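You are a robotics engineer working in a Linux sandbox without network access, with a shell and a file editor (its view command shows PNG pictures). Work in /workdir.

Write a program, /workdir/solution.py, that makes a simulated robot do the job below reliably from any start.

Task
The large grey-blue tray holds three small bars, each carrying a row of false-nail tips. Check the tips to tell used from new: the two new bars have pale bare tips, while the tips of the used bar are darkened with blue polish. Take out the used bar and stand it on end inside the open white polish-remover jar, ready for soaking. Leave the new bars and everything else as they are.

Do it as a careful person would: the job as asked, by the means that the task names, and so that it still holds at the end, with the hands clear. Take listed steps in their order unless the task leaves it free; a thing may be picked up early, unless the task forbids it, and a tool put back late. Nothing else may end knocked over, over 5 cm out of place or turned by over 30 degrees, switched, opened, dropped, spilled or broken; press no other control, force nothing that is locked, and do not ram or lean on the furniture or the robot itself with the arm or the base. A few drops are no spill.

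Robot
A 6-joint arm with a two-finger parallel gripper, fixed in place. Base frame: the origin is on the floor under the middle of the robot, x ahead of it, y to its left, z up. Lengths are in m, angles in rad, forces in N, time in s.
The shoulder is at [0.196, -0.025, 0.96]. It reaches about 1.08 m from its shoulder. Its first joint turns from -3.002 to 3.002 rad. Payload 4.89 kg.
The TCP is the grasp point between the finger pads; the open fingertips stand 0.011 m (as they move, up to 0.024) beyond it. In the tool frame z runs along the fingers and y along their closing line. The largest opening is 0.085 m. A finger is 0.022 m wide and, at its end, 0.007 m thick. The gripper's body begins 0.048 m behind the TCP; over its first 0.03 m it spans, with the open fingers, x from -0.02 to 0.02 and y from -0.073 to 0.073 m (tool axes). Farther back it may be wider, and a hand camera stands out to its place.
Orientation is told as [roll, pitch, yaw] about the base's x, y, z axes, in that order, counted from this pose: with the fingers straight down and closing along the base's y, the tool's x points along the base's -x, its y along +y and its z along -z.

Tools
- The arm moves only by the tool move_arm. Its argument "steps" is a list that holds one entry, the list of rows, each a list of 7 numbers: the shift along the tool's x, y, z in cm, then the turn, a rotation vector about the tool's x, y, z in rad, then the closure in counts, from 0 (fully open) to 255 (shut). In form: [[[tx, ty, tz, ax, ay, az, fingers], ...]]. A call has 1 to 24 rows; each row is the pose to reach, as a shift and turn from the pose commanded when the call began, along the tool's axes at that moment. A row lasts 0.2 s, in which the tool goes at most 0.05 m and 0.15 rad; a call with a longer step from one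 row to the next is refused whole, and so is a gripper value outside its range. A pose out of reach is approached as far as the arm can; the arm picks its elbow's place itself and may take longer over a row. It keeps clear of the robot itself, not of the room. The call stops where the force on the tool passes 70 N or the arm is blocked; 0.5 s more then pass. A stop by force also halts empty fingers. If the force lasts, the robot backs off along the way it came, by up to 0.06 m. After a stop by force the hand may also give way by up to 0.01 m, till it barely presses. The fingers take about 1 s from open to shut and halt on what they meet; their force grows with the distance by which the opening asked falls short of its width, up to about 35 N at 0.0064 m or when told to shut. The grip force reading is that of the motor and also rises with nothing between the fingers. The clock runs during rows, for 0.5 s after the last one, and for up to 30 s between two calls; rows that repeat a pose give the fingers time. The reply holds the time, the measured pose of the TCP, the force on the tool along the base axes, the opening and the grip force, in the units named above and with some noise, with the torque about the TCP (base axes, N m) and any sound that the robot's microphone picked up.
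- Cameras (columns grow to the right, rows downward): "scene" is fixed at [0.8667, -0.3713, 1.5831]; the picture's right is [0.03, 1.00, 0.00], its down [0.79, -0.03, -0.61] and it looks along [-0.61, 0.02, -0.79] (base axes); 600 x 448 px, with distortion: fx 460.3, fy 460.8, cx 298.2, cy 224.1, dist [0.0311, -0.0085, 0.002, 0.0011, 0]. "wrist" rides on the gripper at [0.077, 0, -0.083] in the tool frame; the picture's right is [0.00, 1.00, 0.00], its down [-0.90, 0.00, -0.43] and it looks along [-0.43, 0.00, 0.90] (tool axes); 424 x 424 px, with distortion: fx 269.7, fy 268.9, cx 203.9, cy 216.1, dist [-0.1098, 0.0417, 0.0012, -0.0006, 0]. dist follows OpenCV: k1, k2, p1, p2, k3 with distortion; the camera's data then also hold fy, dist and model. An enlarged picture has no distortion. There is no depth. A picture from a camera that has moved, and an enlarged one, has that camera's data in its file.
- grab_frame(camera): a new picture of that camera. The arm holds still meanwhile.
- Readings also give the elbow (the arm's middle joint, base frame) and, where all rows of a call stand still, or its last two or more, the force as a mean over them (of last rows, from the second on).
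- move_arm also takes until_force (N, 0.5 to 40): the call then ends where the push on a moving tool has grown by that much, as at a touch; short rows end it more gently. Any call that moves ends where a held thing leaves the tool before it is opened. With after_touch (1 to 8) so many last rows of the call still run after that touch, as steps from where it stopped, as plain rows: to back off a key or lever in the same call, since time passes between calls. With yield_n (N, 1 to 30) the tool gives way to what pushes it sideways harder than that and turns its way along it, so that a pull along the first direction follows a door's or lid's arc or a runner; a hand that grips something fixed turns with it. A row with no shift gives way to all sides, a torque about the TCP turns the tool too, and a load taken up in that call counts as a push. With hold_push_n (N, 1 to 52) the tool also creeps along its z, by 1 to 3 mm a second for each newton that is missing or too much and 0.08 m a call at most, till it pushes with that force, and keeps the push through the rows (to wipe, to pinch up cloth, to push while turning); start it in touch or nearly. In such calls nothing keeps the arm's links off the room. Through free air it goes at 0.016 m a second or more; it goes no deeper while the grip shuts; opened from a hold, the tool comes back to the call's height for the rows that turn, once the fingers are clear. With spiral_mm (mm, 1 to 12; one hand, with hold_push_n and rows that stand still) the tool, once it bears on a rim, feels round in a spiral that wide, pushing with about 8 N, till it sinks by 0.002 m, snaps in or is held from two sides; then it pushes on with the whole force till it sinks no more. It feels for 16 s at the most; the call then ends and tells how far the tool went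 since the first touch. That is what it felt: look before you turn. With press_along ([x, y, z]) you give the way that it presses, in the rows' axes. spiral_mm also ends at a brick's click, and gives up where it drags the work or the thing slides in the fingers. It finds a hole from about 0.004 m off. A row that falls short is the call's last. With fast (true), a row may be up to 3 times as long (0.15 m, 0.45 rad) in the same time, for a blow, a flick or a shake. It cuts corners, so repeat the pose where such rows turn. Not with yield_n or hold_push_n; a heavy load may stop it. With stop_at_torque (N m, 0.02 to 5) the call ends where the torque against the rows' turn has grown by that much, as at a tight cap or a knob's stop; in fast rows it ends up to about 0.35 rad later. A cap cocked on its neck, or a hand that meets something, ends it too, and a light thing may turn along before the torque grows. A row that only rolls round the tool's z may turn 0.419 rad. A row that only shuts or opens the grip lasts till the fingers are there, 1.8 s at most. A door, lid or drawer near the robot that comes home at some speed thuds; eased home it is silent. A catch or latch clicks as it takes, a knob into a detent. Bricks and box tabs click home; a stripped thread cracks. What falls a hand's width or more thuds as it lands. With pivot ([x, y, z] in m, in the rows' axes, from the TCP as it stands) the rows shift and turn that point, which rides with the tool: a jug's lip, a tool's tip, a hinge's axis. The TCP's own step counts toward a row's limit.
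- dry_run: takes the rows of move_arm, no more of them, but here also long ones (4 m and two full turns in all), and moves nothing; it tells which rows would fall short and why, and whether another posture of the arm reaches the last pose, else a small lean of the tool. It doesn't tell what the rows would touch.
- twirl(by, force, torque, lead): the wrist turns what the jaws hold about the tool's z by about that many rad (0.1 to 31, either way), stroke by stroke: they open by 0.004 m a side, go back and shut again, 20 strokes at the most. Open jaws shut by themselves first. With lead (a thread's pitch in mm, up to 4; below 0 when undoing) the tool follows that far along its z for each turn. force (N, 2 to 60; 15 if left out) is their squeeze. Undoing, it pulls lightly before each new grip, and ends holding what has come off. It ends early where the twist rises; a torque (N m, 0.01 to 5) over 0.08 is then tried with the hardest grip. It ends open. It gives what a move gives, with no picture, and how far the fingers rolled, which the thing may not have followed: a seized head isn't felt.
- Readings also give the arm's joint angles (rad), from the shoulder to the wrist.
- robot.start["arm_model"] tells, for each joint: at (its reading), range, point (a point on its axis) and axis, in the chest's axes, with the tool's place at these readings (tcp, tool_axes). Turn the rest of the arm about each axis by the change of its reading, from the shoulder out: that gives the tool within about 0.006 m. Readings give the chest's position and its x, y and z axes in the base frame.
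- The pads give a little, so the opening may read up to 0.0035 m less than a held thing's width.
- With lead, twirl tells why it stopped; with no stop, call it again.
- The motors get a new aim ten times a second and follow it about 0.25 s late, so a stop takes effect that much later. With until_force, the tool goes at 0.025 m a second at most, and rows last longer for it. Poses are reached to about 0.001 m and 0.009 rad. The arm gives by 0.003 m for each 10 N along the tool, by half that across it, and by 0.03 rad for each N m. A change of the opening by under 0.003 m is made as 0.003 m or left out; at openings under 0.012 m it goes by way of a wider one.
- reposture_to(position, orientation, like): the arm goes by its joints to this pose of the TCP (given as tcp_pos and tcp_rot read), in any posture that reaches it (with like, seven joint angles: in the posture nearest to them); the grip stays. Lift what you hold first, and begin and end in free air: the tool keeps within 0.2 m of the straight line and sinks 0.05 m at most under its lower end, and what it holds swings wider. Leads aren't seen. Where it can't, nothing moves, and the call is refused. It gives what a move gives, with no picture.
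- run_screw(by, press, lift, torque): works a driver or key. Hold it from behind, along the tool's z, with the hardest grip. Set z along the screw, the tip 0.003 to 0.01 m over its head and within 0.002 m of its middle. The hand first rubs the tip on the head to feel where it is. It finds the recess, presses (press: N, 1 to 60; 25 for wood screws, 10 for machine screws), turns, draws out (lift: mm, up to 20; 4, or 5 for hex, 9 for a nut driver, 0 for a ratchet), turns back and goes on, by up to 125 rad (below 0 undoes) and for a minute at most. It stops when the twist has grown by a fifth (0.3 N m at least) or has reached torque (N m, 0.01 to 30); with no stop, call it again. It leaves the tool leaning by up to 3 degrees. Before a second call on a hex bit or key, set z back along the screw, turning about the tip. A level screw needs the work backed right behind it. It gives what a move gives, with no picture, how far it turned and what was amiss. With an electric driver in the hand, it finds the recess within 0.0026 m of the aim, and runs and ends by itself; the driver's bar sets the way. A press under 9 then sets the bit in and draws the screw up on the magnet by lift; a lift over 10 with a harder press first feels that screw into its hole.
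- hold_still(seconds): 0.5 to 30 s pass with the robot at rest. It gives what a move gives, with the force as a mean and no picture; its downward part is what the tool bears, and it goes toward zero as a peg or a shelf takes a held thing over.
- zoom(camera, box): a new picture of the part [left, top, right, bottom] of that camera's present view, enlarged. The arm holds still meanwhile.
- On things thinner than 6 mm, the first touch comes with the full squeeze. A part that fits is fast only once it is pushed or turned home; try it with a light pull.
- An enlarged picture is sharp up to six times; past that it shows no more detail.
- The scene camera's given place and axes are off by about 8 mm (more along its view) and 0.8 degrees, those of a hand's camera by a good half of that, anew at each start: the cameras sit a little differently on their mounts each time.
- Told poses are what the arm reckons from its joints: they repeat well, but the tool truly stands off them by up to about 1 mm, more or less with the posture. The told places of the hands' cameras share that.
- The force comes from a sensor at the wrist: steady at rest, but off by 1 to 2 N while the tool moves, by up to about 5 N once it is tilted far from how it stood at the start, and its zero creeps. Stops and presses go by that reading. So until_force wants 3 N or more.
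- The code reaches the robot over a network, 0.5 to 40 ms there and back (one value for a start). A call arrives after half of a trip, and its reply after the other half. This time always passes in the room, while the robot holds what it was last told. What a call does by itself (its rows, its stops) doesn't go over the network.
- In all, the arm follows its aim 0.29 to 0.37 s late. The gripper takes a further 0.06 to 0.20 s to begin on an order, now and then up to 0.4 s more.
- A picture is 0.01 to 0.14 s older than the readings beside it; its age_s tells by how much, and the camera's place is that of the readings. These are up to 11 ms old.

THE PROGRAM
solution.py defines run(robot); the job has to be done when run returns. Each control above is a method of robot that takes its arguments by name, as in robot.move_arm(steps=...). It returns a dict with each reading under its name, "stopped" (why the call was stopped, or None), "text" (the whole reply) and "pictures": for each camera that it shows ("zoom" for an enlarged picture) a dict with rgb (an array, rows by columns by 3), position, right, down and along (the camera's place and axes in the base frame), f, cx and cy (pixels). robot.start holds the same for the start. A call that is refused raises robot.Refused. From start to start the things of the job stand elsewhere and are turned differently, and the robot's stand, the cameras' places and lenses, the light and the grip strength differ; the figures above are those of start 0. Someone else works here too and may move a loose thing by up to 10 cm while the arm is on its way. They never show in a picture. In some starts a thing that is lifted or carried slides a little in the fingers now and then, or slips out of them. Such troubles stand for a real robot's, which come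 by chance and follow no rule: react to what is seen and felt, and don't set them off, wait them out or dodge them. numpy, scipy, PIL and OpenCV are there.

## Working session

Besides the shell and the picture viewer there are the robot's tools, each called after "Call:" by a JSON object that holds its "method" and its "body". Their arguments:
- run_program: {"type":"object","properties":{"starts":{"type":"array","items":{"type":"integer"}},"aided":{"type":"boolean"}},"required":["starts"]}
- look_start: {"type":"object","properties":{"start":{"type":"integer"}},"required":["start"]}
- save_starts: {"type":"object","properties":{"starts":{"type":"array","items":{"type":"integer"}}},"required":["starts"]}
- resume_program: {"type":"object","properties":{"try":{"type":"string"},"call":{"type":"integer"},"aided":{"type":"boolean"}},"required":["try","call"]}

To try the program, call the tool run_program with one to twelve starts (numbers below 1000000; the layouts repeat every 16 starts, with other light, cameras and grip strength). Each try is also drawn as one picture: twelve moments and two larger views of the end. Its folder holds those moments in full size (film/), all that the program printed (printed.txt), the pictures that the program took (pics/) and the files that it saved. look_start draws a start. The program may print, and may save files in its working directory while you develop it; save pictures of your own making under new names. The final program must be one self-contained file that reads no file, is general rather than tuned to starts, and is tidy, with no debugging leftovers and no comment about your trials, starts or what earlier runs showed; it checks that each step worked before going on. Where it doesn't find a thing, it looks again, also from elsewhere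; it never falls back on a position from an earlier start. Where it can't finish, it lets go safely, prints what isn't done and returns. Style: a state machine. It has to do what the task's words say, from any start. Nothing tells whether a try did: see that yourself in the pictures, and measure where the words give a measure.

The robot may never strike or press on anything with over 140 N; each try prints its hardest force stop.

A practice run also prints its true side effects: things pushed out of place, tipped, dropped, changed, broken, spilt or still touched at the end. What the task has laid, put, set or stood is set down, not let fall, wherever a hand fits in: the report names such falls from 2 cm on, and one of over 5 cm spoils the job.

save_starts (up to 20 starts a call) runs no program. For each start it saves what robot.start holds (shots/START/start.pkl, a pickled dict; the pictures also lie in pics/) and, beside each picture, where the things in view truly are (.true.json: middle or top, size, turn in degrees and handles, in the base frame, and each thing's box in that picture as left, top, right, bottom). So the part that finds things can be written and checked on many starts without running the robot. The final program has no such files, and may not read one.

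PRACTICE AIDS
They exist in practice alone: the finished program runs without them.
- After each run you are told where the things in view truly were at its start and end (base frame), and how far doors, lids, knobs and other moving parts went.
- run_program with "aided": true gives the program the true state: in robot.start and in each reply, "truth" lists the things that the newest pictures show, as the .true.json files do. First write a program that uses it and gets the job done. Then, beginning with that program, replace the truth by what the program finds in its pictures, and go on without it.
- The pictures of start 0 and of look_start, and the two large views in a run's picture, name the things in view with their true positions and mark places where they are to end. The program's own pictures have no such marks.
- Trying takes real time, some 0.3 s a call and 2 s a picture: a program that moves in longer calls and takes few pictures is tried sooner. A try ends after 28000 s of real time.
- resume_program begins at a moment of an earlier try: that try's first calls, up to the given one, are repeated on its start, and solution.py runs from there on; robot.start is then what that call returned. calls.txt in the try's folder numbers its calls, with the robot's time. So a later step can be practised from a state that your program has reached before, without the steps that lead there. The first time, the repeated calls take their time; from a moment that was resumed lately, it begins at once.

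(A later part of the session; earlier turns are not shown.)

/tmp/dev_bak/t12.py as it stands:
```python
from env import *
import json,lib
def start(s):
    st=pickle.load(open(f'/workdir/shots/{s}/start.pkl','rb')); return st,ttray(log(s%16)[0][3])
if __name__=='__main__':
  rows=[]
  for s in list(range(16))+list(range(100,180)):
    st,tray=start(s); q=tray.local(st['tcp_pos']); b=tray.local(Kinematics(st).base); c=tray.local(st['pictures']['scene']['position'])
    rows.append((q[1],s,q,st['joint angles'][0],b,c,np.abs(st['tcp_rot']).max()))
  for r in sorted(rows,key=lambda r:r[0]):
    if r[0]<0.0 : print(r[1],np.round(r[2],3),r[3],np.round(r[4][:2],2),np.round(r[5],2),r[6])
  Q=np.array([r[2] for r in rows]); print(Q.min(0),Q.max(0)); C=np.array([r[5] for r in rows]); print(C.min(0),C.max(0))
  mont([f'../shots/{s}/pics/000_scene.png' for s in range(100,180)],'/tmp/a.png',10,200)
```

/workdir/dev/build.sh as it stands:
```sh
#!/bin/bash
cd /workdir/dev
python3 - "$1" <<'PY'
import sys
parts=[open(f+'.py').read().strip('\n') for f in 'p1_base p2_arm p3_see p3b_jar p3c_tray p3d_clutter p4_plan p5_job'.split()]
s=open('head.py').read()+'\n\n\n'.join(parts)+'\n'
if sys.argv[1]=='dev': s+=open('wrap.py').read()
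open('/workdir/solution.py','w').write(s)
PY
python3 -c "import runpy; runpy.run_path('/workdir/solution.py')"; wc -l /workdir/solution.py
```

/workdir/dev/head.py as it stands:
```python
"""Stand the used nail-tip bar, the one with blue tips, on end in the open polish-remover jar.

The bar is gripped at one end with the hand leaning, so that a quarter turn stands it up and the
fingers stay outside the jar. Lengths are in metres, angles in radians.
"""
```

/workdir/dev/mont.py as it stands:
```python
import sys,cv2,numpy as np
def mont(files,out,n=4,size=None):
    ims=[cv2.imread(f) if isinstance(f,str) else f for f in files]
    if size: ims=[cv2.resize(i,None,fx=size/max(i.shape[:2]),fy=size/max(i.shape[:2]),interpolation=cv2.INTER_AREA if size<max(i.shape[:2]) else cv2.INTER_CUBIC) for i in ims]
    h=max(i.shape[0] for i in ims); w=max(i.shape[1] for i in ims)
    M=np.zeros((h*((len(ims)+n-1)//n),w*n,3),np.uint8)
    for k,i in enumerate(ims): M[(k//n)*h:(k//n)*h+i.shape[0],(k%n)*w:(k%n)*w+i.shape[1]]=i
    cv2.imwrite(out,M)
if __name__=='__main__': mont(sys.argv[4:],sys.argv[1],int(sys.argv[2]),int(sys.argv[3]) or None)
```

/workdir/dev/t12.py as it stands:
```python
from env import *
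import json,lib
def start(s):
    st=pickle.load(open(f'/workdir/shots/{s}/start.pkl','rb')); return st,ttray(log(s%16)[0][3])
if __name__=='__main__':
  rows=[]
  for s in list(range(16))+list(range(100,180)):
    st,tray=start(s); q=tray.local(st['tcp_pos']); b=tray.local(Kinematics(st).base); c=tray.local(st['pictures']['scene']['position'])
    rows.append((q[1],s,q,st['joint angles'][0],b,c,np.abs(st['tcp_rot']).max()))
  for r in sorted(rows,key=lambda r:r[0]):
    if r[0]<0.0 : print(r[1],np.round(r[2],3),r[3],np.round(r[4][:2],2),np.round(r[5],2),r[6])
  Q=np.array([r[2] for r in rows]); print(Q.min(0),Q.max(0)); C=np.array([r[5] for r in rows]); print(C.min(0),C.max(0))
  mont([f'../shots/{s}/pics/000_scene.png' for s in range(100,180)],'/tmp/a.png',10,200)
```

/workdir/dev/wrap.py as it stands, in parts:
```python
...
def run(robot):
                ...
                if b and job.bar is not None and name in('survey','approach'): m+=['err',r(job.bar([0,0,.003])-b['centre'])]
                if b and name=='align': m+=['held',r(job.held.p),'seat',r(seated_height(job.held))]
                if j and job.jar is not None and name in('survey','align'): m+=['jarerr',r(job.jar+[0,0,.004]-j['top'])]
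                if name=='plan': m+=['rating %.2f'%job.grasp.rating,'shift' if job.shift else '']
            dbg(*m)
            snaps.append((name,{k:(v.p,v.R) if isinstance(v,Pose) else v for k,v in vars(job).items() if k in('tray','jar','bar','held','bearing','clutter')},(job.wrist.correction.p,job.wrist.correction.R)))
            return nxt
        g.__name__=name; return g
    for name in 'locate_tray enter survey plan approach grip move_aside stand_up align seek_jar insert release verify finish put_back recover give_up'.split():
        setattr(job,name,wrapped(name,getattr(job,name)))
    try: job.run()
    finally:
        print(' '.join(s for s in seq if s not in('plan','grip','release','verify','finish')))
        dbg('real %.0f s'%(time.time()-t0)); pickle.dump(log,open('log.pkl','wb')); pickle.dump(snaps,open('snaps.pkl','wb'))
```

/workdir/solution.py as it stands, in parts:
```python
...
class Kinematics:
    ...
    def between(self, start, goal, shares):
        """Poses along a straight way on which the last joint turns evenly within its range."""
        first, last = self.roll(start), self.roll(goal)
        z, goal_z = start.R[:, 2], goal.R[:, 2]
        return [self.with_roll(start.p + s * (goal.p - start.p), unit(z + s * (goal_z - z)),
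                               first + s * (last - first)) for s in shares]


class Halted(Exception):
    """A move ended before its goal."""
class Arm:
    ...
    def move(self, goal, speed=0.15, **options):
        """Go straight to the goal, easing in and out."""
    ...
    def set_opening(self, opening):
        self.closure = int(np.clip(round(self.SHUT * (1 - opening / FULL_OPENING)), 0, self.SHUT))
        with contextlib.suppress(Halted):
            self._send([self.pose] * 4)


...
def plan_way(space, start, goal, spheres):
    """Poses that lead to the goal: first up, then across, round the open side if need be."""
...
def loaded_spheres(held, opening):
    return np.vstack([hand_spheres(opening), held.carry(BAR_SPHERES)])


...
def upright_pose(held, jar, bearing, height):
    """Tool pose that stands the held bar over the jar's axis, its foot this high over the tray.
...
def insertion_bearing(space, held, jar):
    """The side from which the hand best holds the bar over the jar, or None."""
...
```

```bash
cd /workdir/dev; cp ../solution.py good_v2_dev.py
python3 - <<'PY'
s=open('wrap.py').read()
hook='''
    rng=np.random.default_rng(int(abs(robot.start['pictures']['scene']['position'][0])*1e6)); done=[]
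    su=job.stand_up
    def stand_up():
        if done: return su()
        done.append(1); share=rng.uniform(0.25,1.0)
        job.bearing=insertion_bearing(job.space,job.held,job.jar)
        goal=upright_pose(job.held,job.jar,job.bearing,job.OVER_JAR)
        way=plan_way(job.space,job.arm.pose,goal,loaded_spheres(job.held,job.arm.opening))
        for p in way[:-1]: job.arm.move(p,0.1)
        job.arm.move(job.arm.kinematics.between(job.arm.pose,goal,[share])[0],0.1)
        job.arm.set_opening(0.04); job.arm.set_opening(0.0)
        raise Halted('test drop at %.2f'%share)
    job.stand_up=stand_up
'''
s=s.replace("    for name in 'locate_tray enter",hook.lstrip('\n')+"    for name in 'locate_tray enter")
open('wrap_drop.py','w').write(s)
b=open('build.sh').read()
if 'drop' not in b:
    b=b.replace("open('/workdir/solution.py','w')","if sys.argv[1]=='drop': s+=open('wrap_drop.py').read()\nopen('/workdir/solution.py','w')")
    open('build.sh','w').write(b)
PY
./build.sh drop
```

```text
1321 /workdir/solution.py
```

Call:
{"method": "run_program", "body": {"starts": [230,232,234,236,239,240,241,242], "aided": true}}

```text
start 230: the program ran to its end; ended at 125 s after 88 calls; force stops 0; side effects: none; picture: runs/020_start230/film.png
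truly, at the start (base frame, m): used tip bar middle [0.608, -0.453, 0.855], turned 45.0 degrees; lipstick cap middle [0.486, -0.387, 0.898], turned -45.0 degrees; powder case middle [0.58, -0.3, 0.871], turned -45.0 degrees; nail remover jar middle [0.559, -0.374, 0.886], turned 135.0 degrees; lipstick middle [0.486, -0.387, 0.879], turned -45.0 degrees; plastic tray middle [0.613, -0.441, 0.862], turned -45.0 degrees; bare tip bar middle [0.721, -0.467, 0.855], turned -45.0 degrees; bare tip bar middle [0.643, -0.544, 0.855], turned -45.0 degrees
truly, at the end (base frame, m): used tip bar middle [0.56, -0.372, 0.896], turned -27.0 degrees; remover jar top [0.559, -0.374, 0.85], turned 135.0 degrees; nail remover jar middle [0.559, -0.374, 0.886], turned 135.0 degrees; lipstick cap middle [0.486, -0.387, 0.898], turned -45.0 degrees; powder case middle [0.58, -0.3, 0.871], turned -45.0 degrees; lipstick middle [0.486, -0.387, 0.879], turned -45.0 degrees; plastic tray middle [0.613, -0.441, 0.862], turned -45.0 degrees; bare tip bar middle [0.721, -0.467, 0.855], turned -45.0 degrees; bare tip bar middle [0.643, -0.544, 0.855], turned -45.0 degrees; lid middle [0.665, -0.707, 0.852], turned -45.0 degrees
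Done: the used bar stands on end in the jar.
locate_tray enter survey approach stand_up!(test drop at 0.55) recover survey approach stand_up align align insert

start 232: the program ran to its end; ended at 265 s after 151 calls; force stops 0; side effects: none; picture: runs/020_start232/film.png
truly, at the start (base frame, m): used tip bar middle [0.502, -0.417, 0.855], turned 45.0 degrees; remover jar top [0.419, -0.4, 0.85], turned 69.0 degrees; lipstick cap middle [0.38, -0.352, 0.898], turned -45.0 degrees; lipstick middle [0.38, -0.352, 0.879], turned -45.0 degrees; nail remover jar middle [0.419, -0.4, 0.886], turned 69.0 degrees; powder case middle [0.474, -0.264, 0.871], turned -45.0 degrees; plastic tray middle [0.507, -0.405, 0.862], turned -45.0 degrees; bare tip bar middle [0.537, -0.509, 0.855], turned -45.0 degrees
truly, at the end (base frame, m): used tip bar middle [0.483, -0.357, 0.855], turned -67.0 degrees; plastic tray middle [0.507, -0.405, 0.862], turned -45.0 degrees; nail remover jar middle [0.418, -0.401, 0.886], turned 70.0 degrees; bare tip bar middle [0.615, -0.431, 0.855], turned -45.0 degrees; bare tip bar middle [0.537, -0.509, 0.855], turned -45.0 degrees; lipstick cap middle [0.38, -0.352, 0.898], turned -45.0 degrees; powder case middle [0.474, -0.264, 0.871], turned -45.0 degrees; lipstick middle [0.38, -0.352, 0.879], turned -45.0 degrees; lid middle [0.559, -0.672, 0.852], turned -45.0 degrees; plastic mug middle [0.792, -0.427, 0.848], turned 125.0 degrees; face mask box middle [0.803, -0.336, 0.824], turned -51.0 degrees
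Not done: the used bar is not standing in the jar, as the used bar was not found.
locate_tray enter survey approach(the used bar has been moved) recover survey approach stand_up!(test drop at 0.57) recover survey(the used bar was not found) survey(the used bar was not found) survey(the used bar was not found) survey(the used bar was not found) survey(the used bar was not found) survey(the used bar was not found) recover give_up

start 234: the program ran to its end; ended at 375 s after 224 calls; force stops 0; side effects: none; picture: runs/020_start234/film.png
truly, at the start (base frame, m): used tip bar middle [0.573, -0.417, 0.855], turned 45.0 degrees; remover jar top [0.516, -0.376, 0.85], turned 117.0 degrees; powder case middle [0.544, -0.264, 0.871], turned -45.0 degrees
truly, at the end (base frame, m): used tip bar middle [0.584, -0.362, 0.859], turned -133.0 degrees; remover jar top [0.516, -0.376, 0.85], turned 117.0 degrees; nail remover jar middle [0.516, -0.376, 0.886], turned 117.0 degrees; plastic tray middle [0.578, -0.405, 0.862], turned -45.0 degrees; lipstick cap middle [0.451, -0.352, 0.898], turned -45.0 degrees; powder case middle [0.545, -0.264, 0.871], turned -45.0 degrees; lipstick middle [0.451, -0.352, 0.879], turned -45.0 degrees; bare tip bar middle [0.686, -0.431, 0.855], turned -45.0 degrees; bare tip bar middle [0.608, -0.509, 0.855], turned -45.0 degrees; face mask box middle [0.873, -0.336, 0.824], turned -51.0 degrees; lid middle [0.629, -0.672, 0.852], turned -45.0 degrees
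truly, parts that move: keepsake box lid turns from 0 (shut) to 125 (open) degrees: -0 at the start, -0 to -0 on the way, -0 at the end
Not done: the used bar is not standing in the jar, as a move failed in 'stand_up' (stopped in row 6: the held thing left the tool; the commanded pose is now the measured one).
locate_tray enter survey approach(the used bar has been moved) recover survey approach move_aside approach stand_up!(test drop at 0.54) recover survey approach(the used bar has been moved) recover survey approach move_aside approach stand_up!(stopped in row 5: the held thing left the tool; the commande) recover survey approach stand_up!(stopped in row 6: the held thing left the tool; the commande) recover survey approach move_aside recover give_up

start 236: the program ran to its end; ended at 125 s after 85 calls; force stops 0; side effects: none; picture: runs/020_start236/film.png
truly, at the start (base frame, m): used tip bar middle [0.502, -0.417, 0.855], turned 45.0 degrees; remover jar top [0.426, -0.409, 0.85], turned 45.0 degrees; lipstick cap middle [0.381, -0.352, 0.898], turned -45.0 degrees; nail remover jar middle [0.426, -0.409, 0.886], turned 45.0 degrees; lipstick middle [0.381, -0.352, 0.879], turned -45.0 degrees; powder case middle [0.474, -0.264, 0.871], turned -45.0 degrees; plastic tray middle [0.507, -0.405, 0.862], turned -45.0 degrees; bare tip bar middle [0.538, -0.509, 0.855], turned -45.0 degrees; bare tip bar middle [0.615, -0.431, 0.855], turned -45.0 degrees; lid middle [0.559, -0.672, 0.852], turned -45.0 degrees
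truly, at the end (base frame, m): used tip bar middle [0.428, -0.407, 0.896], turned -128.0 degrees; remover jar top [0.426, -0.409, 0.85], turned 45.0 degrees; lipstick cap middle [0.381, -0.352, 0.898], turned -45.0 degrees; nail remover jar middle [0.426, -0.409, 0.886], turned 45.0 degrees; lipstick middle [0.381, -0.352, 0.879], turned -45.0 degrees; plastic tray middle [0.507, -0.405, 0.862], turned -45.0 degrees; powder case middle [0.474, -0.264, 0.871], turned -45.0 degrees; bare tip bar middle [0.538, -0.509, 0.855], turned -45.0 degrees; bare tip bar middle [0.615, -0.431, 0.855], turned -45.0 degrees; lid middle [0.559, -0.672, 0.852], turned -45.0 degrees; comic book middle [0.393, -0.431, 0.662], turned 135.0 degrees; comic book middle [0.409, -0.445, 0.662], turned 135.0 degrees; comic book middle [0.376, -0.42, 0.662], turned 135.0 degrees; comic book middle [0.366, -0.4, 0.662], turned 135.0 degrees; comic book middle [0.419, -0.464, 0.662], turned 135.0 degrees; comic book middle [0.438, -0.473, 0.662], turned 135.0 degrees
Done: the used bar stands on end in the jar.
locate_tray enter survey approach stand_up!(stopped in row 6: the held thing left the tool; the commande) recover survey approach stand_up align align insert

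start 239: the program ran to its end; ended at 227 s after 132 calls; force stops 0; side effects: none; picture: runs/020_start239/film.png
truly, at the start (base frame, m): used tip bar middle [0.573, -0.488, 0.855], turned 45.0 degrees; remover jar top [0.524, -0.445, 0.85], turned 123.0 degrees; powder case middle [0.545, -0.335, 0.871], turned -45.0 degrees; lipstick cap middle [0.451, -0.423, 0.898], turned -45.0 degrees; lipstick middle [0.451, -0.423, 0.879], turned -45.0 degrees; nail remover jar middle [0.524, -0.445, 0.886], turned 123.0 degrees
truly, at the end (base frame, m): used tip bar middle [0.54, -0.504, 0.855], turned 8.0 degrees; remover jar top [0.524, -0.445, 0.85], turned 123.0 degrees; nail remover jar middle [0.524, -0.445, 0.886], turned 123.0 degrees; plastic tray middle [0.578, -0.476, 0.862], turned -45.0 degrees; bare tip bar middle [0.686, -0.502, 0.855], turned -45.0 degrees; bare tip bar middle [0.608, -0.58, 0.855], turned -45.0 degrees; lipstick cap middle [0.451, -0.423, 0.898], turned -45.0 degrees; lipstick middle [0.451, -0.423, 0.879], turned -45.0 degrees; powder case middle [0.545, -0.335, 0.871], turned -45.0 degrees; plastic mug middle [0.863, -0.497, 0.848], turned 125.0 degrees; face mask box middle [0.873, -0.406, 0.824], turned -51.0 degrees; comic book middle [0.521, -0.561, 0.662], turned 135.0 degrees; comic book middle [0.509, -0.544, 0.662], turned 135.0 degrees; comic book middle [0.49, -0.534, 0.662], turned 135.0 degrees; comic book middle [0.479, -0.516, 0.662], turned 135.0 degrees; comic book middle [0.464, -0.502, 0.662], turned 135.0 degrees
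Not done: the used bar is not standing in the jar, as the used bar was not found.
locate_tray enter survey approach stand_up!(test drop at 0.34) recover survey(the used bar was not found) survey(the used bar was not found) survey(the used bar was not found) survey(the used bar was not found) survey(the used bar was not found) survey(the used bar was not found) survey(the used bar was not found) recover give_up

start 240: the program ran to its end; ended at 402 s after 224 calls; force stops 0; side effects: none; picture: runs/020_start240/film.png
truly, at the start (base frame, m): used tip bar middle [0.608, -0.453, 0.855], turned 45.0 degrees; remover jar top [0.602, -0.376, 0.85], turned 135.0 degrees; lipstick cap middle [0.486, -0.387, 0.898], turned -45.0 degrees; lipstick middle [0.486, -0.387, 0.879], turned -45.0 degrees; powder case middle [0.58, -0.3, 0.871], turned -45.0 degrees; nail remover jar middle [0.602, -0.376, 0.886], turned 135.0 degrees; plastic tray middle [0.613, -0.441, 0.862], turned -45.0 degrees
truly, at the end (base frame, m): used tip bar middle [0.615, -0.46, 0.859], turned 14.0 degrees; remover jar top [0.602, -0.376, 0.85], turned 135.0 degrees; nail remover jar middle [0.602, -0.376, 0.886], turned 135.0 degrees; plastic tray middle [0.613, -0.441, 0.862], turned -45.0 degrees; bare tip bar middle [0.721, -0.467, 0.855], turned -45.0 degrees; bare tip bar middle [0.643, -0.545, 0.855], turned -45.0 degrees; lipstick cap middle [0.487, -0.388, 0.898], turned -45.0 degrees; powder case middle [0.58, -0.3, 0.871], turned -45.0 degrees; lipstick middle [0.487, -0.388, 0.879], turned -45.0 degrees; lid middle [0.665, -0.707, 0.852], turned -45.0 degrees; face mask box middle [0.909, -0.371, 0.824], turned -51.0 degrees; tall carton middle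 [0.916, -0.449, 0.615], turned -45.0 degrees
Not done: the used bar is not standing in the jar, as a move failed in 'stand_up' (no free way).
locate_tray enter survey approach move_aside approach stand_up!(test drop at 0.36) recover survey approach(the used bar has been moved) recover survey approach move_aside approach stand_up!(no free way) recover put_back recover survey approach stand_up!(no free way) recover put_back recover survey approach stand_up!(no free way) recover put_back recover survey approach stand_up!(no free way) put_back recover give_up

start 241: the program ran to its end; ended at 232 s after 133 calls; force stops 0; side effects: none; picture: runs/020_start241/film.png
truly, at the start (base frame, m): used tip bar middle [0.502, -0.417, 0.855], turned 45.0 degrees; remover jar top [0.421, -0.397, 0.85], turned -55.0 degrees; powder case middle [0.474, -0.264, 0.871], turned -45.0 degrees; lipstick cap middle [0.381, -0.352, 0.898], turned -45.0 degrees; nail remover jar middle [0.421, -0.397, 0.886], turned -55.0 degrees; lipstick middle [0.381, -0.352, 0.879], turned -45.0 degrees; plastic tray middle [0.507, -0.405, 0.862], turned -45.0 degrees; bare tip bar middle [0.615, -0.431, 0.855], turned -45.0 degrees; face mask box middle [0.803, -0.336, 0.824], turned -51.0 degrees
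truly, at the end (base frame, m): used tip bar middle [0.508, -0.423, 0.855], turned 154.0 degrees; remover jar top [0.418, -0.395, 0.85], turned -56.0 degrees; plastic tray middle [0.507, -0.405, 0.862], turned -45.0 degrees; nail remover jar middle [0.418, -0.395, 0.886], turned -56.0 degrees; bare tip bar middle [0.615, -0.431, 0.855], turned -45.0 degrees; bare tip bar middle [0.538, -0.509, 0.855], turned -45.0 degrees; lipstick cap middle [0.381, -0.352, 0.898], turned -45.0 degrees; lipstick middle [0.381, -0.352, 0.879], turned -45.0 degrees; powder case middle [0.474, -0.264, 0.871], turned -45.0 degrees; lid middle [0.559, -0.672, 0.852], turned -45.0 degrees; plastic mug middle [0.792, -0.426, 0.848], turned 125.0 degrees; face mask box middle [0.803, -0.336, 0.824], turned -51.0 degrees
Not done: the used bar is not standing in the jar, as the used bar was not found.
locate_tray enter survey approach stand_up!(test drop at 0.72) recover survey(the used bar was not found) survey(the used bar was not found) survey(the used bar was not found) survey(the used bar was not found) survey(the used bar was not found) survey(the used bar was not found) survey(the used bar was not found) recover give_up

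start 242: the program ran to its end; ended at 193 s after 138 calls; force stops 0; side effects: none; picture: runs/020_start242/film.png
truly, at the start (base frame, m): used tip bar middle [0.538, -0.382, 0.855], turned 45.0 degrees; remover jar top [0.48, -0.341, 0.85], turned 59.0 degrees; powder case middle [0.509, -0.229, 0.871], turned -45.0 degrees; lipstick cap middle [0.416, -0.317, 0.898], turned -45.0 degrees; nail remover jar middle [0.48, -0.341, 0.886], turned 59.0 degrees; lipstick middle [0.416, -0.317, 0.879], turned -45.0 degrees; plastic tray middle [0.542, -0.37, 0.862], turned -45.0 degrees; bare tip bar middle [0.651, -0.396, 0.855], turned -45.0 degrees; face mask box middle [0.838, -0.3, 0.824], turned -51.0 degrees
truly, at the end (base frame, m): used tip bar middle [0.462, -0.382, 0.892], turned -12.0 degrees; lipstick cap middle [0.414, -0.314, 0.898], turned -44.0 degrees; nail remover jar middle [0.484, -0.326, 0.886], turned 59.0 degrees; powder case middle [0.507, -0.225, 0.871], turned -44.0 degrees; lipstick middle [0.414, -0.314, 0.879], turned -44.0 degrees; plastic tray middle [0.542, -0.365, 0.862], turned -44.0 degrees; bare tip bar middle [0.65, -0.389, 0.855], turned -44.0 degrees; bare tip bar middle [0.574, -0.468, 0.855], turned -44.0 degrees; lid middle [0.594, -0.636, 0.852], turned -45.0 degrees
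truly, parts that move: keepsake box lid turns from 0 (shut) to 125 (open) degrees: -0 at the start, -0 to -0 on the way, -0 at the end
Done: the used bar stands on end in the jar.
locate_tray enter survey approach stand_up!(test drop at 0.33) recover survey approach(the used bar has been moved) recover survey approach move_aside!(the pose was not reached) recover!(the pose was not reached) recover put_back(there is no room to lay the used bar down) seek_jar stand_up align align insert
```

```bash
cd /workdir/runs; for s in 242 234 236 240; do echo == $s; cut -c1-210 020_start$s/dbg.txt; done
```

```text
== 242
locate_tray -> enter  t 0 open 0.0852 tray [ 0.5468 -0.3698  0.8408] -44.0 bar [  2.2 -14.9  14.2] 45.0 0
enter -> survey  t 2 open 0.0852 bar [  2.2 -14.9  14.2] 45.0 0
survey -> plan  t 27 open 0.0852 tray [ 0.5447 -0.3698  0.8455] -45.5 bar [  4.  -13.3   9.5] 45.0 0 err [-0.6  0.5 -0.5] jarerr [-0.8  0.7 -0.5]
plan -> approach  t 27 open 0.0852 bar [  4.  -13.3   9.5] 45.0 0 rating 4.81 
approach -> grip  t 39 open 0.0376 bar [  4.  -13.3   9.5] 45.0 0 err [-1.1 -0.  -0.5]
grip -> stand_up  t 43 open 0.0260 bar [  2.6 -13.3   9.5] 45.0 0
stand_up EXC Halted('test drop at 0.33')
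recover -> survey  t 56 open 0.0852 bar [ 10.  -54.3  13.5] 22.0 90
survey -> plan  t 78 open 0.0852 tray [ 0.5447 -0.3698  0.8455] -45.5 bar [ 10.  -54.3  13.5] 22.0 90 err [0.  1.4 5.3] jarerr [-0.8  0.7 -0.5]
plan -> approach  t 78 open 0.0852 bar [ 10.  -54.3  13.5] 22.0 90 rating 2.08 shift
approach -> recover the used bar has been moved t 92 open 0.0389 bar [ 10.  -54.3  13.5] 22.0 90 err [-1.4  2.1  5.3]
recover -> survey  t 97 open 0.0852 bar [ 10.  -54.3  13.5] 22.0 90
survey -> plan  t 121 open 0.0852 tray [ 0.5447 -0.3698  0.8455] -45.5 bar [ 10.  -54.3  13.5] 22.0 90 err [0.  1.3 4.7] jarerr [-0.8  0.7 -0.5]
plan -> approach  t 121 open 0.0852 bar [ 10.  -54.3  13.5] 22.0 90 rating 2.13 shift
approach -> grip  t 134 open 0.0391 bar [ 10.  -54.3  13.5] 22.0 90 err [-1.3  2.2  4.7]
grip -> move_aside  t 138 open 0.0180 bar [  9.3 -53.6  13.5] 23.0 90
move_aside EXC Halted('the pose was not reached')
recover EXC Halted('the pose was not reached')
recover -> put_back  t 154 open 0.0180 bar [ 30.5 -50.5 126.5] 53.0 91
put_back -> seek_jar there is no room to lay the used bar down t 154 open 0.0180 bar [ 30.5 -50.5 126.5] 53.0 91
seek_jar -> stand_up  t 173 open 0.0127 bar [-96.7  25.4 160.5] 30.0 99
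stand_up -> align  t 178 open 0.0127 bar [-54.3 -55.5 167.5] 63.0 90
align -> align  t 180 open 0.0127 bar [-54.3 -55.5 142.5] 63.0 90 held [35.  -3.  44.9] seat 4.0 jarerr [-0.2 -0.  -0.5]
align -> insert  t 181 open 0.0127 bar [-53.6 -54.8 143.5] 63.0 90 held [35.  -3.  44.9] seat 4.0 jarerr [ 0.1 -0.3 -0.5]
insert -> release  t 187 open 0.0127 bar [-53.6 -56.2  58.5] 63.0 90
release -> verify  t 193 open 0.0400 bar [-49.3 -67.5  46.5] -12.0 90
verify -> finish  t 193 open 0.0400 bar [-49.3 -67.5  46.5] -12.0 90
finish -> None  t 193 open 0.0400 bar [-49.3 -67.5  46.5] -12.0 90
real 340 s
== 234
locate_tray -> enter  t 0 open 0.0853 tray [ 0.5726 -0.413   0.8365] -46.5 bar [ 3.2 -2.4 18.5] 45.0 0
enter -> survey  t 4 open 0.0853 bar [ 3.2 -2.4 18.5] 45.0 0
survey -> plan  t 28 open 0.0853 tray [ 0.5802 -0.4058  0.8452] -45.5 bar [  3.  -13.    9.8] 45.0 0 err [-0.4  0.3 -0.8] jarerr [ 0.8  0.5 -0.8]
plan -> approach  t 28 open 0.0853 bar [  3.  -13.    9.8] 45.0 0 rating 4.64 
approach -> recover the used bar has been moved t 41 open 0.0385 bar [18.  48.   9.8] 45.0 0 err [-54.3 -32.1  -0.8]
recover -> survey  t 46 open 0.0853 bar [18.  48.   9.8] 45.0 0
survey -> plan  t 71 open 0.0853 tray [ 0.5802 -0.4058  0.8452] -45.5 bar [18.  48.   9.8] 45.0 0 err [ 0.2  0.1 -0.7] jarerr [ 0.1 -0.2 -0.8]
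plan -> approach  t 71 open 0.0853 bar [18.  48.   9.8] 45.0 0 rating 2.25 shift
approach -> grip  t 91 open 0.0385 bar [18.  48.   9.8] 45.0 0 err [ 0.1  0.1 -0.7]
grip -> move_aside  t 95 open 0.0259 bar [18.  48.   9.8] 45.0 0
move_aside -> plan  t 104 open 0.0374 bar [18.1 33.8  9.8] 55.0 0
plan -> approach  t 104 open 0.0374 bar [18.1 33.8  9.8] 55.0 0 rating 2.56 
approach -> grip  t 122 open 0.0374 bar [18.1 33.8  9.8] 55.0 0 err [ 0.3  0.6 -0.8]
grip -> stand_up  t 126 open 0.0259 bar [18.1 33.8  9.8] 55.0 0
stand_up EXC Halted('test drop at 0.54')
recover -> survey  t 142 open 0.0853 bar [-35.8  56.   13.8] -132.0 121
survey -> plan  t 163 open 0.0853 tray [ 0.5802 -0.4058  0.8452] -45.5 bar [-35.8  56.   13.8] -132.0 121 err [-0.4  1.   0.6] jarerr [-0.6  0.5 -0.8]
plan -> approach  t 163 open 0.0853 bar [-35.8  56.   13.8] -132.0 121 rating 3.48 shift
approach -> recover the used bar has been moved t 183 open 0.0299 bar [-35.8  56.   13.8] -132.0 121 err [-0.4  1.   0.6]
recover -> survey  t 188 open 0.0850 bar [-35.8  56.   13.8] -132.0 121
survey -> plan  t 206 open 0.0850 tray [ 0.5802 -0.4058  0.8452] -45.5 bar [-35.8  56.   13.8] -132.0 121 err [ 1.2 -0.1 -1.6] jarerr [-0.6  0.5 -0.8]
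plan -> approach  t 206 open 0.0850 bar [-35.8  56.   13.8] -132.0 121 rating 3.72 shift
approach -> grip  t 225 open 0.0328 bar [-35.8  56.   13.8] -132.0 121 err [ 1.2 -0.1 -1.6]
grip -> move_aside  t 230 open 0.0180 bar [-33.   56.   13.8] -133.0 90
move_aside -> plan  t 239 open 0.0328 bar [-27.9  35.5  13.8] -133.0 90
plan -> approach  t 239 open 0.0328 bar [-27.9  35.5  13.8] -133.0 90 rating 2.90 
approach -> grip  t 256 open 0.0295 bar [-27.9  35.5  13.8] -133.0 90 err [ 0.2  0.  -0.8]
grip -> stand_up  t 260 open 0.0180 bar [-27.1  34.8  13.8] -133.0 90
   stop: stopped in row 5: the held thing left the tool; the commanded pose is now the measured one [-1.3, 1.3, -0.3]
stand_up EXC Halted('stopped in row 5: the held thing left the tool; the commanded pose is now the measured one')
recover -> survey  t 266 open 0.0850 bar [-27.2  37.7  13.8] -133.0 90
survey -> plan  t 291 open 0.0850 tray [ 0.5802 -0.4058  0.8452] -45.5 bar [-27.2  37.7  13.8] -133.0 90 err [-0.   0.3  1.6] jarerr [-0.6  0.5 -0.8]
plan -> approach  t 291 open 0.0850 bar [-27.2  37.7  13.8] -133.0 90 rating 2.38 
approach -> grip  t 304 open 0.0299 bar [-27.2  37.7  13.8] -133.0 90 err [-0.   0.3  1.6]
grip -> stand_up  t 308 open 0.0180 bar [-27.2  37.7  13.8] -133.0 90
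   stop: stopped in row 6: the held thing left the tool; the commanded pose is now the measured one [-1.7, 1.4, -0.4]
stand_up EXC Halted('stopped in row 6: the held thing left the tool; the commanded pose is now the measured one')
recover -> survey  t 314 open 0.0853 bar [-27.3  47.6  13.8] -133.0 90
survey -> plan  t 339 open 0.0853 tray [ 0.5802 -0.4058  0.8452] -45.5 bar [-27.3  47.6  13.8] -133.0 90 err [-0.6  0.8  2.3] jarerr [-0.6  0.5 -0.8]
plan -> approach  t 339 open 0.0853 bar [-27.3  47.6  13.8] -133.0 90 rating 3.37 shift
approach -> grip  t 358 open 0.0299 bar [-27.3  47.6  13.8] -133.0 90 err [-0.8  1.1  2.3]
grip -> move_aside  t 363 open 0.0180 bar [-28.7  47.5  13.8] -133.0 91
   stop: stopped in row 5: the force on the tool changed by as much as was asked; the commanded pose now lies on the row's line, as far along as the tool got [0.0, -0.4, 0.7]
move_aside -> plan  t 372 open 0.0295 bar [-28.6  33.4  13.8] -133.0 90
recover -> survey  t 375 open 0.0853 bar [-28.6  33.4  13.8] -133.0 90
give_up -> None  t 375 open 0.0853 bar [-28.6  33.4  13.8] -133.0 90
real 580 s
== 236
locate_tray -> enter  t 0 open 0.0853 tray [ 0.5029 -0.3988  0.8579] -45.0 bar [ 12.2 -13.4  -2.9] 45.0 0
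enter -> survey  t 7 open 0.0853 bar [ 12.2 -13.4  -2.9] 45.0 0
survey -> plan  t 31 open 0.0853 tray [ 0.5102 -0.4064  0.8447] -45.0 bar [  1.7 -13.3  10.3] 45.0 0 err [ 0.1  0.5 -1.3] jarerr [ 0.1  0.5 -1.3]
plan -> approach  t 31 open 0.0853 bar [  1.7 -13.3  10.3] 45.0 0 rating 4.48 
approach -> grip  t 44 open 0.0376 bar [  1.7 -13.3  10.3] 45.0 0 err [-0.8  0.  -1.3]
grip -> stand_up  t 48 open 0.0260 bar [  1.7 -13.3  10.3] 46.0 0
   stop: stopped in row 6: the held thing left the tool; the commanded pose is now the measured one [0.5, -0.2, 0.1]
stand_up EXC Halted('stopped in row 6: the held thing left the tool; the commanded pose is now the measured one')
recover -> survey  t 55 open 0.0853 bar [ 3.1 -2.  10.3] 53.0 0
survey -> plan  t 80 open 0.0853 tray [ 0.5102 -0.4064  0.8447] -45.0 bar [ 3.1 -2.  10.3] 53.0 0 err [-0.4  0.7 -1.3] jarerr [ 0.1  0.5 -1.3]
plan -> approach  t 80 open 0.0853 bar [ 3.1 -2.  10.3] 53.0 0 rating 6.10 
approach -> grip  t 94 open 0.0376 bar [ 3.1 -2.  10.3] 53.0 0 err [-1.2  0.2 -1.3]
grip -> stand_up  t 98 open 0.0260 bar [ 2.4 -2.7 10.3] 54.0 0
stand_up -> align  t 109 open 0.0260 bar [-57.7 -60.  161.3] 54.0 92
align -> align  t 111 open 0.0260 bar [-57.7 -58.6 134.3] -148.0 89 held [26.4  0.  46.9] seat 9.3 jarerr [-1.1 -0.6 -1.3]
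align -> insert  t 112 open 0.0260 bar [-59.1 -58.6 137.3] -149.0 90 held [28.4  0.1 48.2] seat 6.9 jarerr [-1.1 -0.6 -1.3]
insert -> release  t 118 open 0.0260 bar [-58.4 -59.3  54.3] -149.0 90
release -> verify  t 125 open 0.0397 bar [-57.7 -58.6  51.3] -128.0 90
verify -> finish  t 125 open 0.0397 bar [-57.7 -58.6  51.3] -128.0 90
finish -> None  t 125 open 0.0397 bar [-57.7 -58.6  51.3] -128.0 90
real 212 s
== 240
locate_tray -> enter  t 0 open 0.0851 tray [ 0.6231 -0.4585  0.8379] -45.0 bar [-14.6  -6.8  17.1] 45.0 0
enter -> survey  t 18 open 0.0851 bar [-14.6  -6.8  17.1] 45.0 0
survey -> plan  t 43 open 0.0851 tray [ 0.6157 -0.4404  0.8446] -45.0 bar [  3.5 -14.3  10.4] 45.0 0 err [ 0.9  1.4 -1.4] jarerr [ 0.9  0.7 -1.4]
plan -> approach  t 43 open 0.0851 bar [  3.5 -14.3  10.4] 45.0 0 rating 2.06 shift
approach -> grip  t 55 open 0.0376 bar [  3.5 -14.3  10.4] 45.0 0 err [ 0.9  1.7 -1.4]
grip -> move_aside  t 59 open 0.0259 bar [  2.8 -13.6  10.4] 45.0 0
move_aside -> plan  t 69 open 0.0376 bar [  4.2 -13.6  10.4] 15.0 0
plan -> approach  t 69 open 0.0376 bar [  4.2 -13.6  10.4] 15.0 0 rating 5.12 
approach -> grip  t 80 open 0.0376 bar [  4.2 -13.6  10.4] 15.0 0 err [-0.2  1.5 -1.4]
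grip -> stand_up  t 84 open 0.0259 bar [  2.8 -13.6  10.4] 15.0 0
stand_up EXC Halted('test drop at 0.36')
recover -> survey  t 97 open 0.0848 bar [ 12.7 -13.6  14.4] -13.0 90
survey -> plan  t 119 open 0.0848 tray [ 0.6157 -0.4404  0.8446] -45.0 bar [ 12.7 -13.6  14.4] -13.0 90 err [0.5 1.2 1.6] jarerr [ 0.9  0.7 -1.4]
plan -> approach  t 119 open 0.0848 bar [ 12.7 -13.6  14.4] -13.0 90 rating 3.13 shift
approach -> recover the used bar has been moved t 133 open 0.0323 bar [ 12.7 -13.6  14.4] -13.0 90 err [0.5 1.2 1.6]
recover -> survey  t 139 open 0.0851 bar [ 12.7 -13.6  14.4] -13.0 90
survey -> plan  t 161 open 0.0851 tray [ 0.6157 -0.4404  0.8446] -45.0 bar [ 12.7 -13.6  14.4] -13.0 90 err [0.7 1.3 1. ] jarerr [ 0.9  0.7 -1.4]
plan -> approach  t 161 open 0.0851 bar [ 12.7 -13.6  14.4] -13.0 90 rating 3.16 shift
approach -> grip  t 175 open 0.0328 bar [ 12.7 -13.6  14.4] -13.0 90 err [1.1 0.8 1. ]
grip -> move_aside  t 179 open 0.0179 bar [ 12.  -12.9  14.4] -13.0 90
   stop: stopped in row 4: the force on the tool changed by as much as was asked; the commanded pose now lies on the row's line, as far along as the tool got [0.1, 0.7, 0.7]
move_aside -> plan  t 188 open 0.0328 bar [ 12.  -14.3  14.4] -4.0 90
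plan -> approach  t 188 open 0.0328 bar [ 12.  -14.3  14.4] -4.0 90 rating 3.15 
approach -> grip  t 198 open 0.0296 bar [ 12.  -14.3  14.4] -4.0 90 err [ 0.1  0.8 -1.4]
grip -> stand_up  t 203 open 0.0179 bar [ 12.  -14.3  14.4] -5.0 90
stand_up EXC Halted('no free way')
recover -> put_back  t 206 open 0.0179 bar [ 12.  -14.3 126.4] -5.0 90
put_back -> recover  t 219 open 0.0296 bar [ 12.  -14.3  14.4] -4.0 90
recover -> survey  t 223 open 0.0851 bar [ 12.  -14.3  14.4] -4.0 90
survey -> plan  t 245 open 0.0851 tray [ 0.6157 -0.4404  0.8446] -45.0 bar [ 12.  -14.3  14.4] -4.0 90 err [0.4 1.  0.1] jarerr [ 0.9  0.7 -1.4]
plan -> approach  t 245 open 0.0851 bar [ 12.  -14.3  14.4] -4.0 90 rating 3.51 
approach -> grip  t 259 open 0.0328 bar [ 12.  -14.3  14.4] -4.0 90 err [0.4 1.  0.1]
grip -> stand_up  t 263 open 0.0179 bar [ 10.6 -12.9  14.4] -5.0 90
stand_up EXC Halted('no free way')
recover -> put_back  t 267 open 0.0179 bar [ 11.3 -12.2 126.4] -5.0 90
   stop: stopped in row 8: the force on the tool changed by as much as was asked; the commanded pose now lies on the row's line, as far along as the tool got [0.2, 1.6, 0.3]
put_back -> recover  t 280 open 0.0328 bar [ 12.7 -13.6  14.4] 5.0 90
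recover -> survey  t 283 open 0.0848 bar [ 12.7 -13.6  14.4] 5.0 90
survey -> plan  t 307 open 0.0848 tray [ 0.6157 -0.4404  0.8446] -45.0 bar [ 12.7 -13.6  14.4] 5.0 90 err [ 0.6  0.8 -1.9] jarerr [ 0.9  0.7 -1.4]
plan -> approach  t 307 open 0.0848 bar [ 12.7 -13.6  14.4] 5.0 90 rating 3.43 
approach -> grip  t 320 open 0.0323 bar [ 12.7 -13.6  14.4] 5.0 90 err [ 0.6  0.8 -1.9]
grip -> stand_up  t 324 open 0.0179 bar [ 12.7 -13.6  14.4] 5.0 90
stand_up EXC Halted('no free way')
recover -> put_back  t 328 open 0.0179 bar [ 12.  -12.9 126.4] 5.0 90
put_back -> recover  t 340 open 0.0328 bar [ 12.7 -13.6  14.4] 4.0 90
recover -> survey  t 344 open 0.0851 bar [ 12.7 -13.6  14.4] 4.0 90
survey -> plan  t 367 open 0.0851 tray [ 0.6157 -0.4404  0.8446] -45.0 bar [ 12.7 -13.6  14.4] 4.0 90 err [ 0.3  0.6 -2.2] jarerr [ 0.9  0.7 -1.4]
plan -> approach  t 367 open 0.0851 bar [ 12.7 -13.6  14.4] 4.0 90 rating 3.33 
approach -> grip  t 381 open 0.0328 bar [ 12.7 -13.6  14.4] 4.0 90 err [ 0.3  0.6 -2.2]
grip -> stand_up  t 385 open 0.0179 bar [ 11.3 -12.2  14.4] 4.0 90
stand_up EXC Halted('no free way')
put_back -> recover  t 398 open 0.0328 bar [ 13.4 -14.3  14.4] 14.0 90
recover -> survey  t 402 open 0.0848 bar [ 13.4 -14.3  14.4] 14.0 90
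give_up -> None  t 402 open 0.0848 bar [ 13.4 -14.3  14.4] 14.0 90
real 610 s
```

View /workdir/runs/020_start242/film.png

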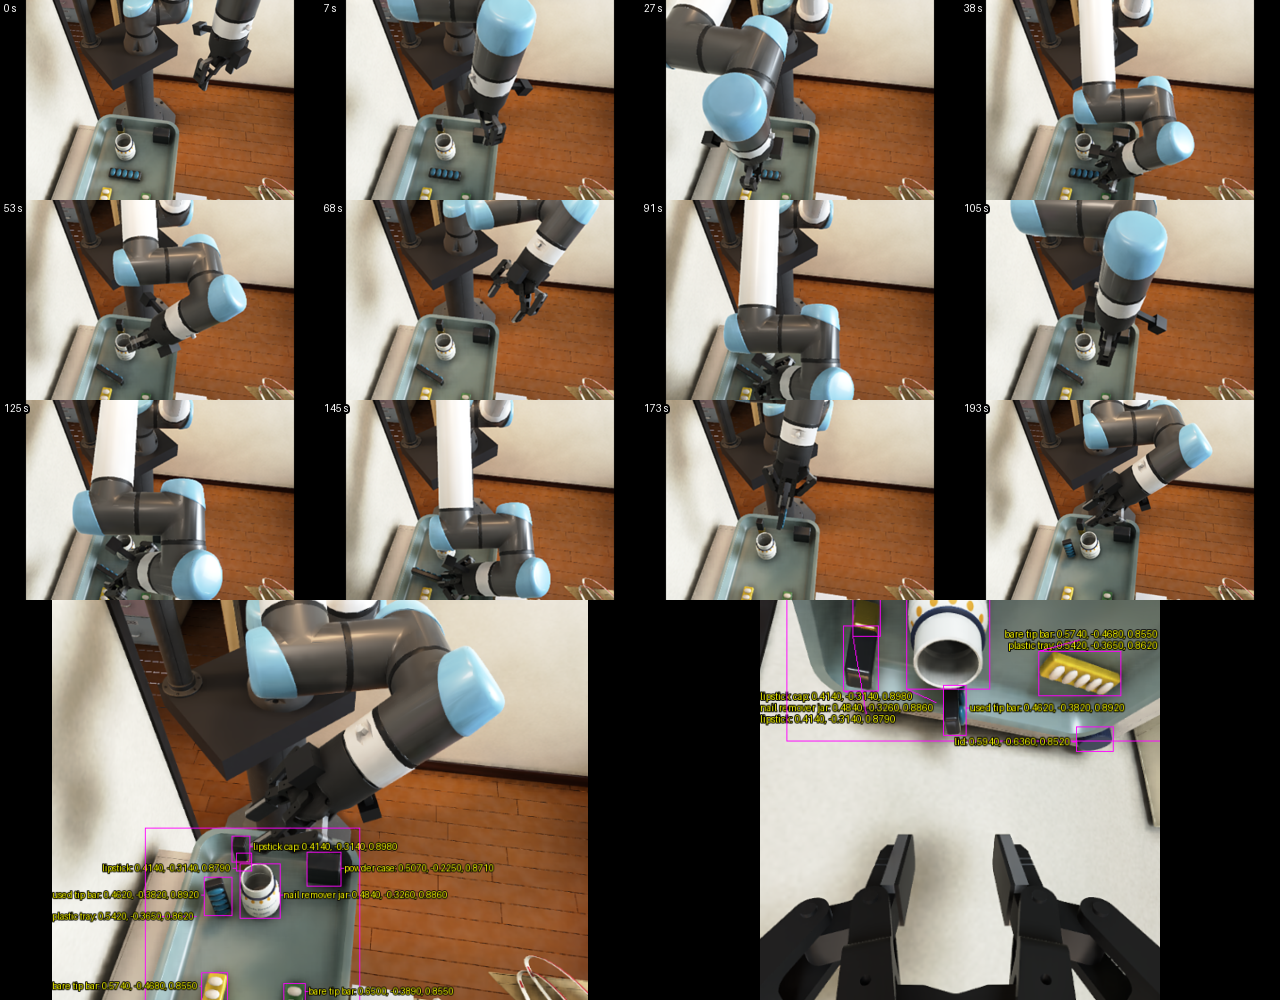

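```bash
cd /workdir/runs; ls 020_start242; sed -n '84,112p' 020_start242/calls.txt | cut -c1-330; cat ../dev/env.py; cat ../dev/t30.py
```

```text
calls.txt
dbg.txt
film
film.png
log.pkl
pics
printed.txt
snaps.pkl
solution.py
84 113.7 s move_arm
85 113.8 s grab_frame
86 113.8 s zoom
87 113.8 s zoom
88 118.3 s move_arm
89 118.3 s grab_frame
90 118.4 s zoom
91 120.8 s move_arm
92 120.9 s grab_frame
93 120.9 s zoom
94 120.9 s zoom
95 121.0 s zoom
96 121.0 s zoom
97 121.1 s zoom
98 125.1 s move_arm
99 127.3 s move_arm
100 127.3 s grab_frame
101 127.4 s zoom
102 128.7 s move_arm
103 133.3 s move_arm
104 134.4 s move_arm
105 136.4 s move_arm
106 138.5 s move_arm
107 139.9 s move_arm
108 144.6 s move_arm
109 149.2 s move_arm
110 152.5 s move_arm
111 153.9 s move_arm
112 159.3 s move_arm
import os
from data import *
for f in ('p1_base','p2_arm','p3_see','p3b_jar','p3c_tray','p3d_clutter','p4_plan'): exec(open(os.path.dirname(os.path.abspath(__file__))+f'/{f}.py').read())
from mont import mont
U=np.array([1,-1,0])/2**.5; V=np.array([1,1,0])/2**.5
def tbar(T):
    t=T['used tip bar']; return Pose(np.array(t['centre'])-[0,0,.003],turn(UP*np.radians(t['yaw'])))
def tjar(T): return np.array(T['remover jar']['top'])-[0,0,.004]
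def ttray(T):
    c=np.array(T['used tip bar']['centre'])+[0.005,0.012,0]; c[2]=.846; return Pose(c,np.c_[U,V,UP])
np.set_printoptions(precision=4,suppress=True,linewidth=200)
import os; os.environ['OMP_NUM_THREADS']='1'
from t12 import *
import time,sys
def clutter_truth(pad=.002):
    h=np.zeros_like(Space.X)
    for u,v,a,b,z in [(-.123,.076,.017,.027,.065),(-.127,-.052,.01,.01,.082),(.095,.058,.046,.013,.023),(.095,-.052,.046,.014,.026)]:
        h[(abs(Space.X-u)<a+pad)&(abs(Space.Y-v)<b+pad)]=z
    return h
def one(s):
    st,tray=start(s); K=Kinematics(st); L=log(s); jar=tjar(L[-1][3]); sp=Space(tray,K,jar,clutter_truth()); b0=tbar(L[0][3]); rng=np.random.default_rng(s); out=[]
    while len(out)<int(sys.argv[1]):
        b=Pose(b0.p+rng.uniform(.03,.1)*heading(rng.uniform(0,6.3)),turn(UP*rng.normal()*float(sys.argv[2]))@b0.R)
        if sp.clearance(b.shifted(.004*UP),BAR_SPHERES)<.001: continue
        t0=time.time(); g=end_grasp(sp,b); kind='end' if g.rating>=1 else ('shift' if plan_shift(sp,b) else 'nogoal' if carrying_grasps(sp,b) else 'nograsp')
        out.append((s,kind,*np.round(tray.local(b.p)[:2]*1e3),round(np.degrees(np.arctan2((tray.R.T@b.R)[1,0],(tray.R.T@b.R)[0,0]))),np.round(tray.local(jar)[:2]*1e3),round(time.time()-t0,1),round(1e3*sp.clearance(b.shifted(.004*UP),BAR_SPHERES),1)))
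    return out
if __name__=='__main__':
    from multiprocessing import Pool
    R=sum(Pool(2).map(one,range(16)),[])
    print(collections.Counter(r[1] for r in R),'max time',max(r[6] for r in R))
    for r in R:
        if r[1].startswith('no'): print(*r)
```

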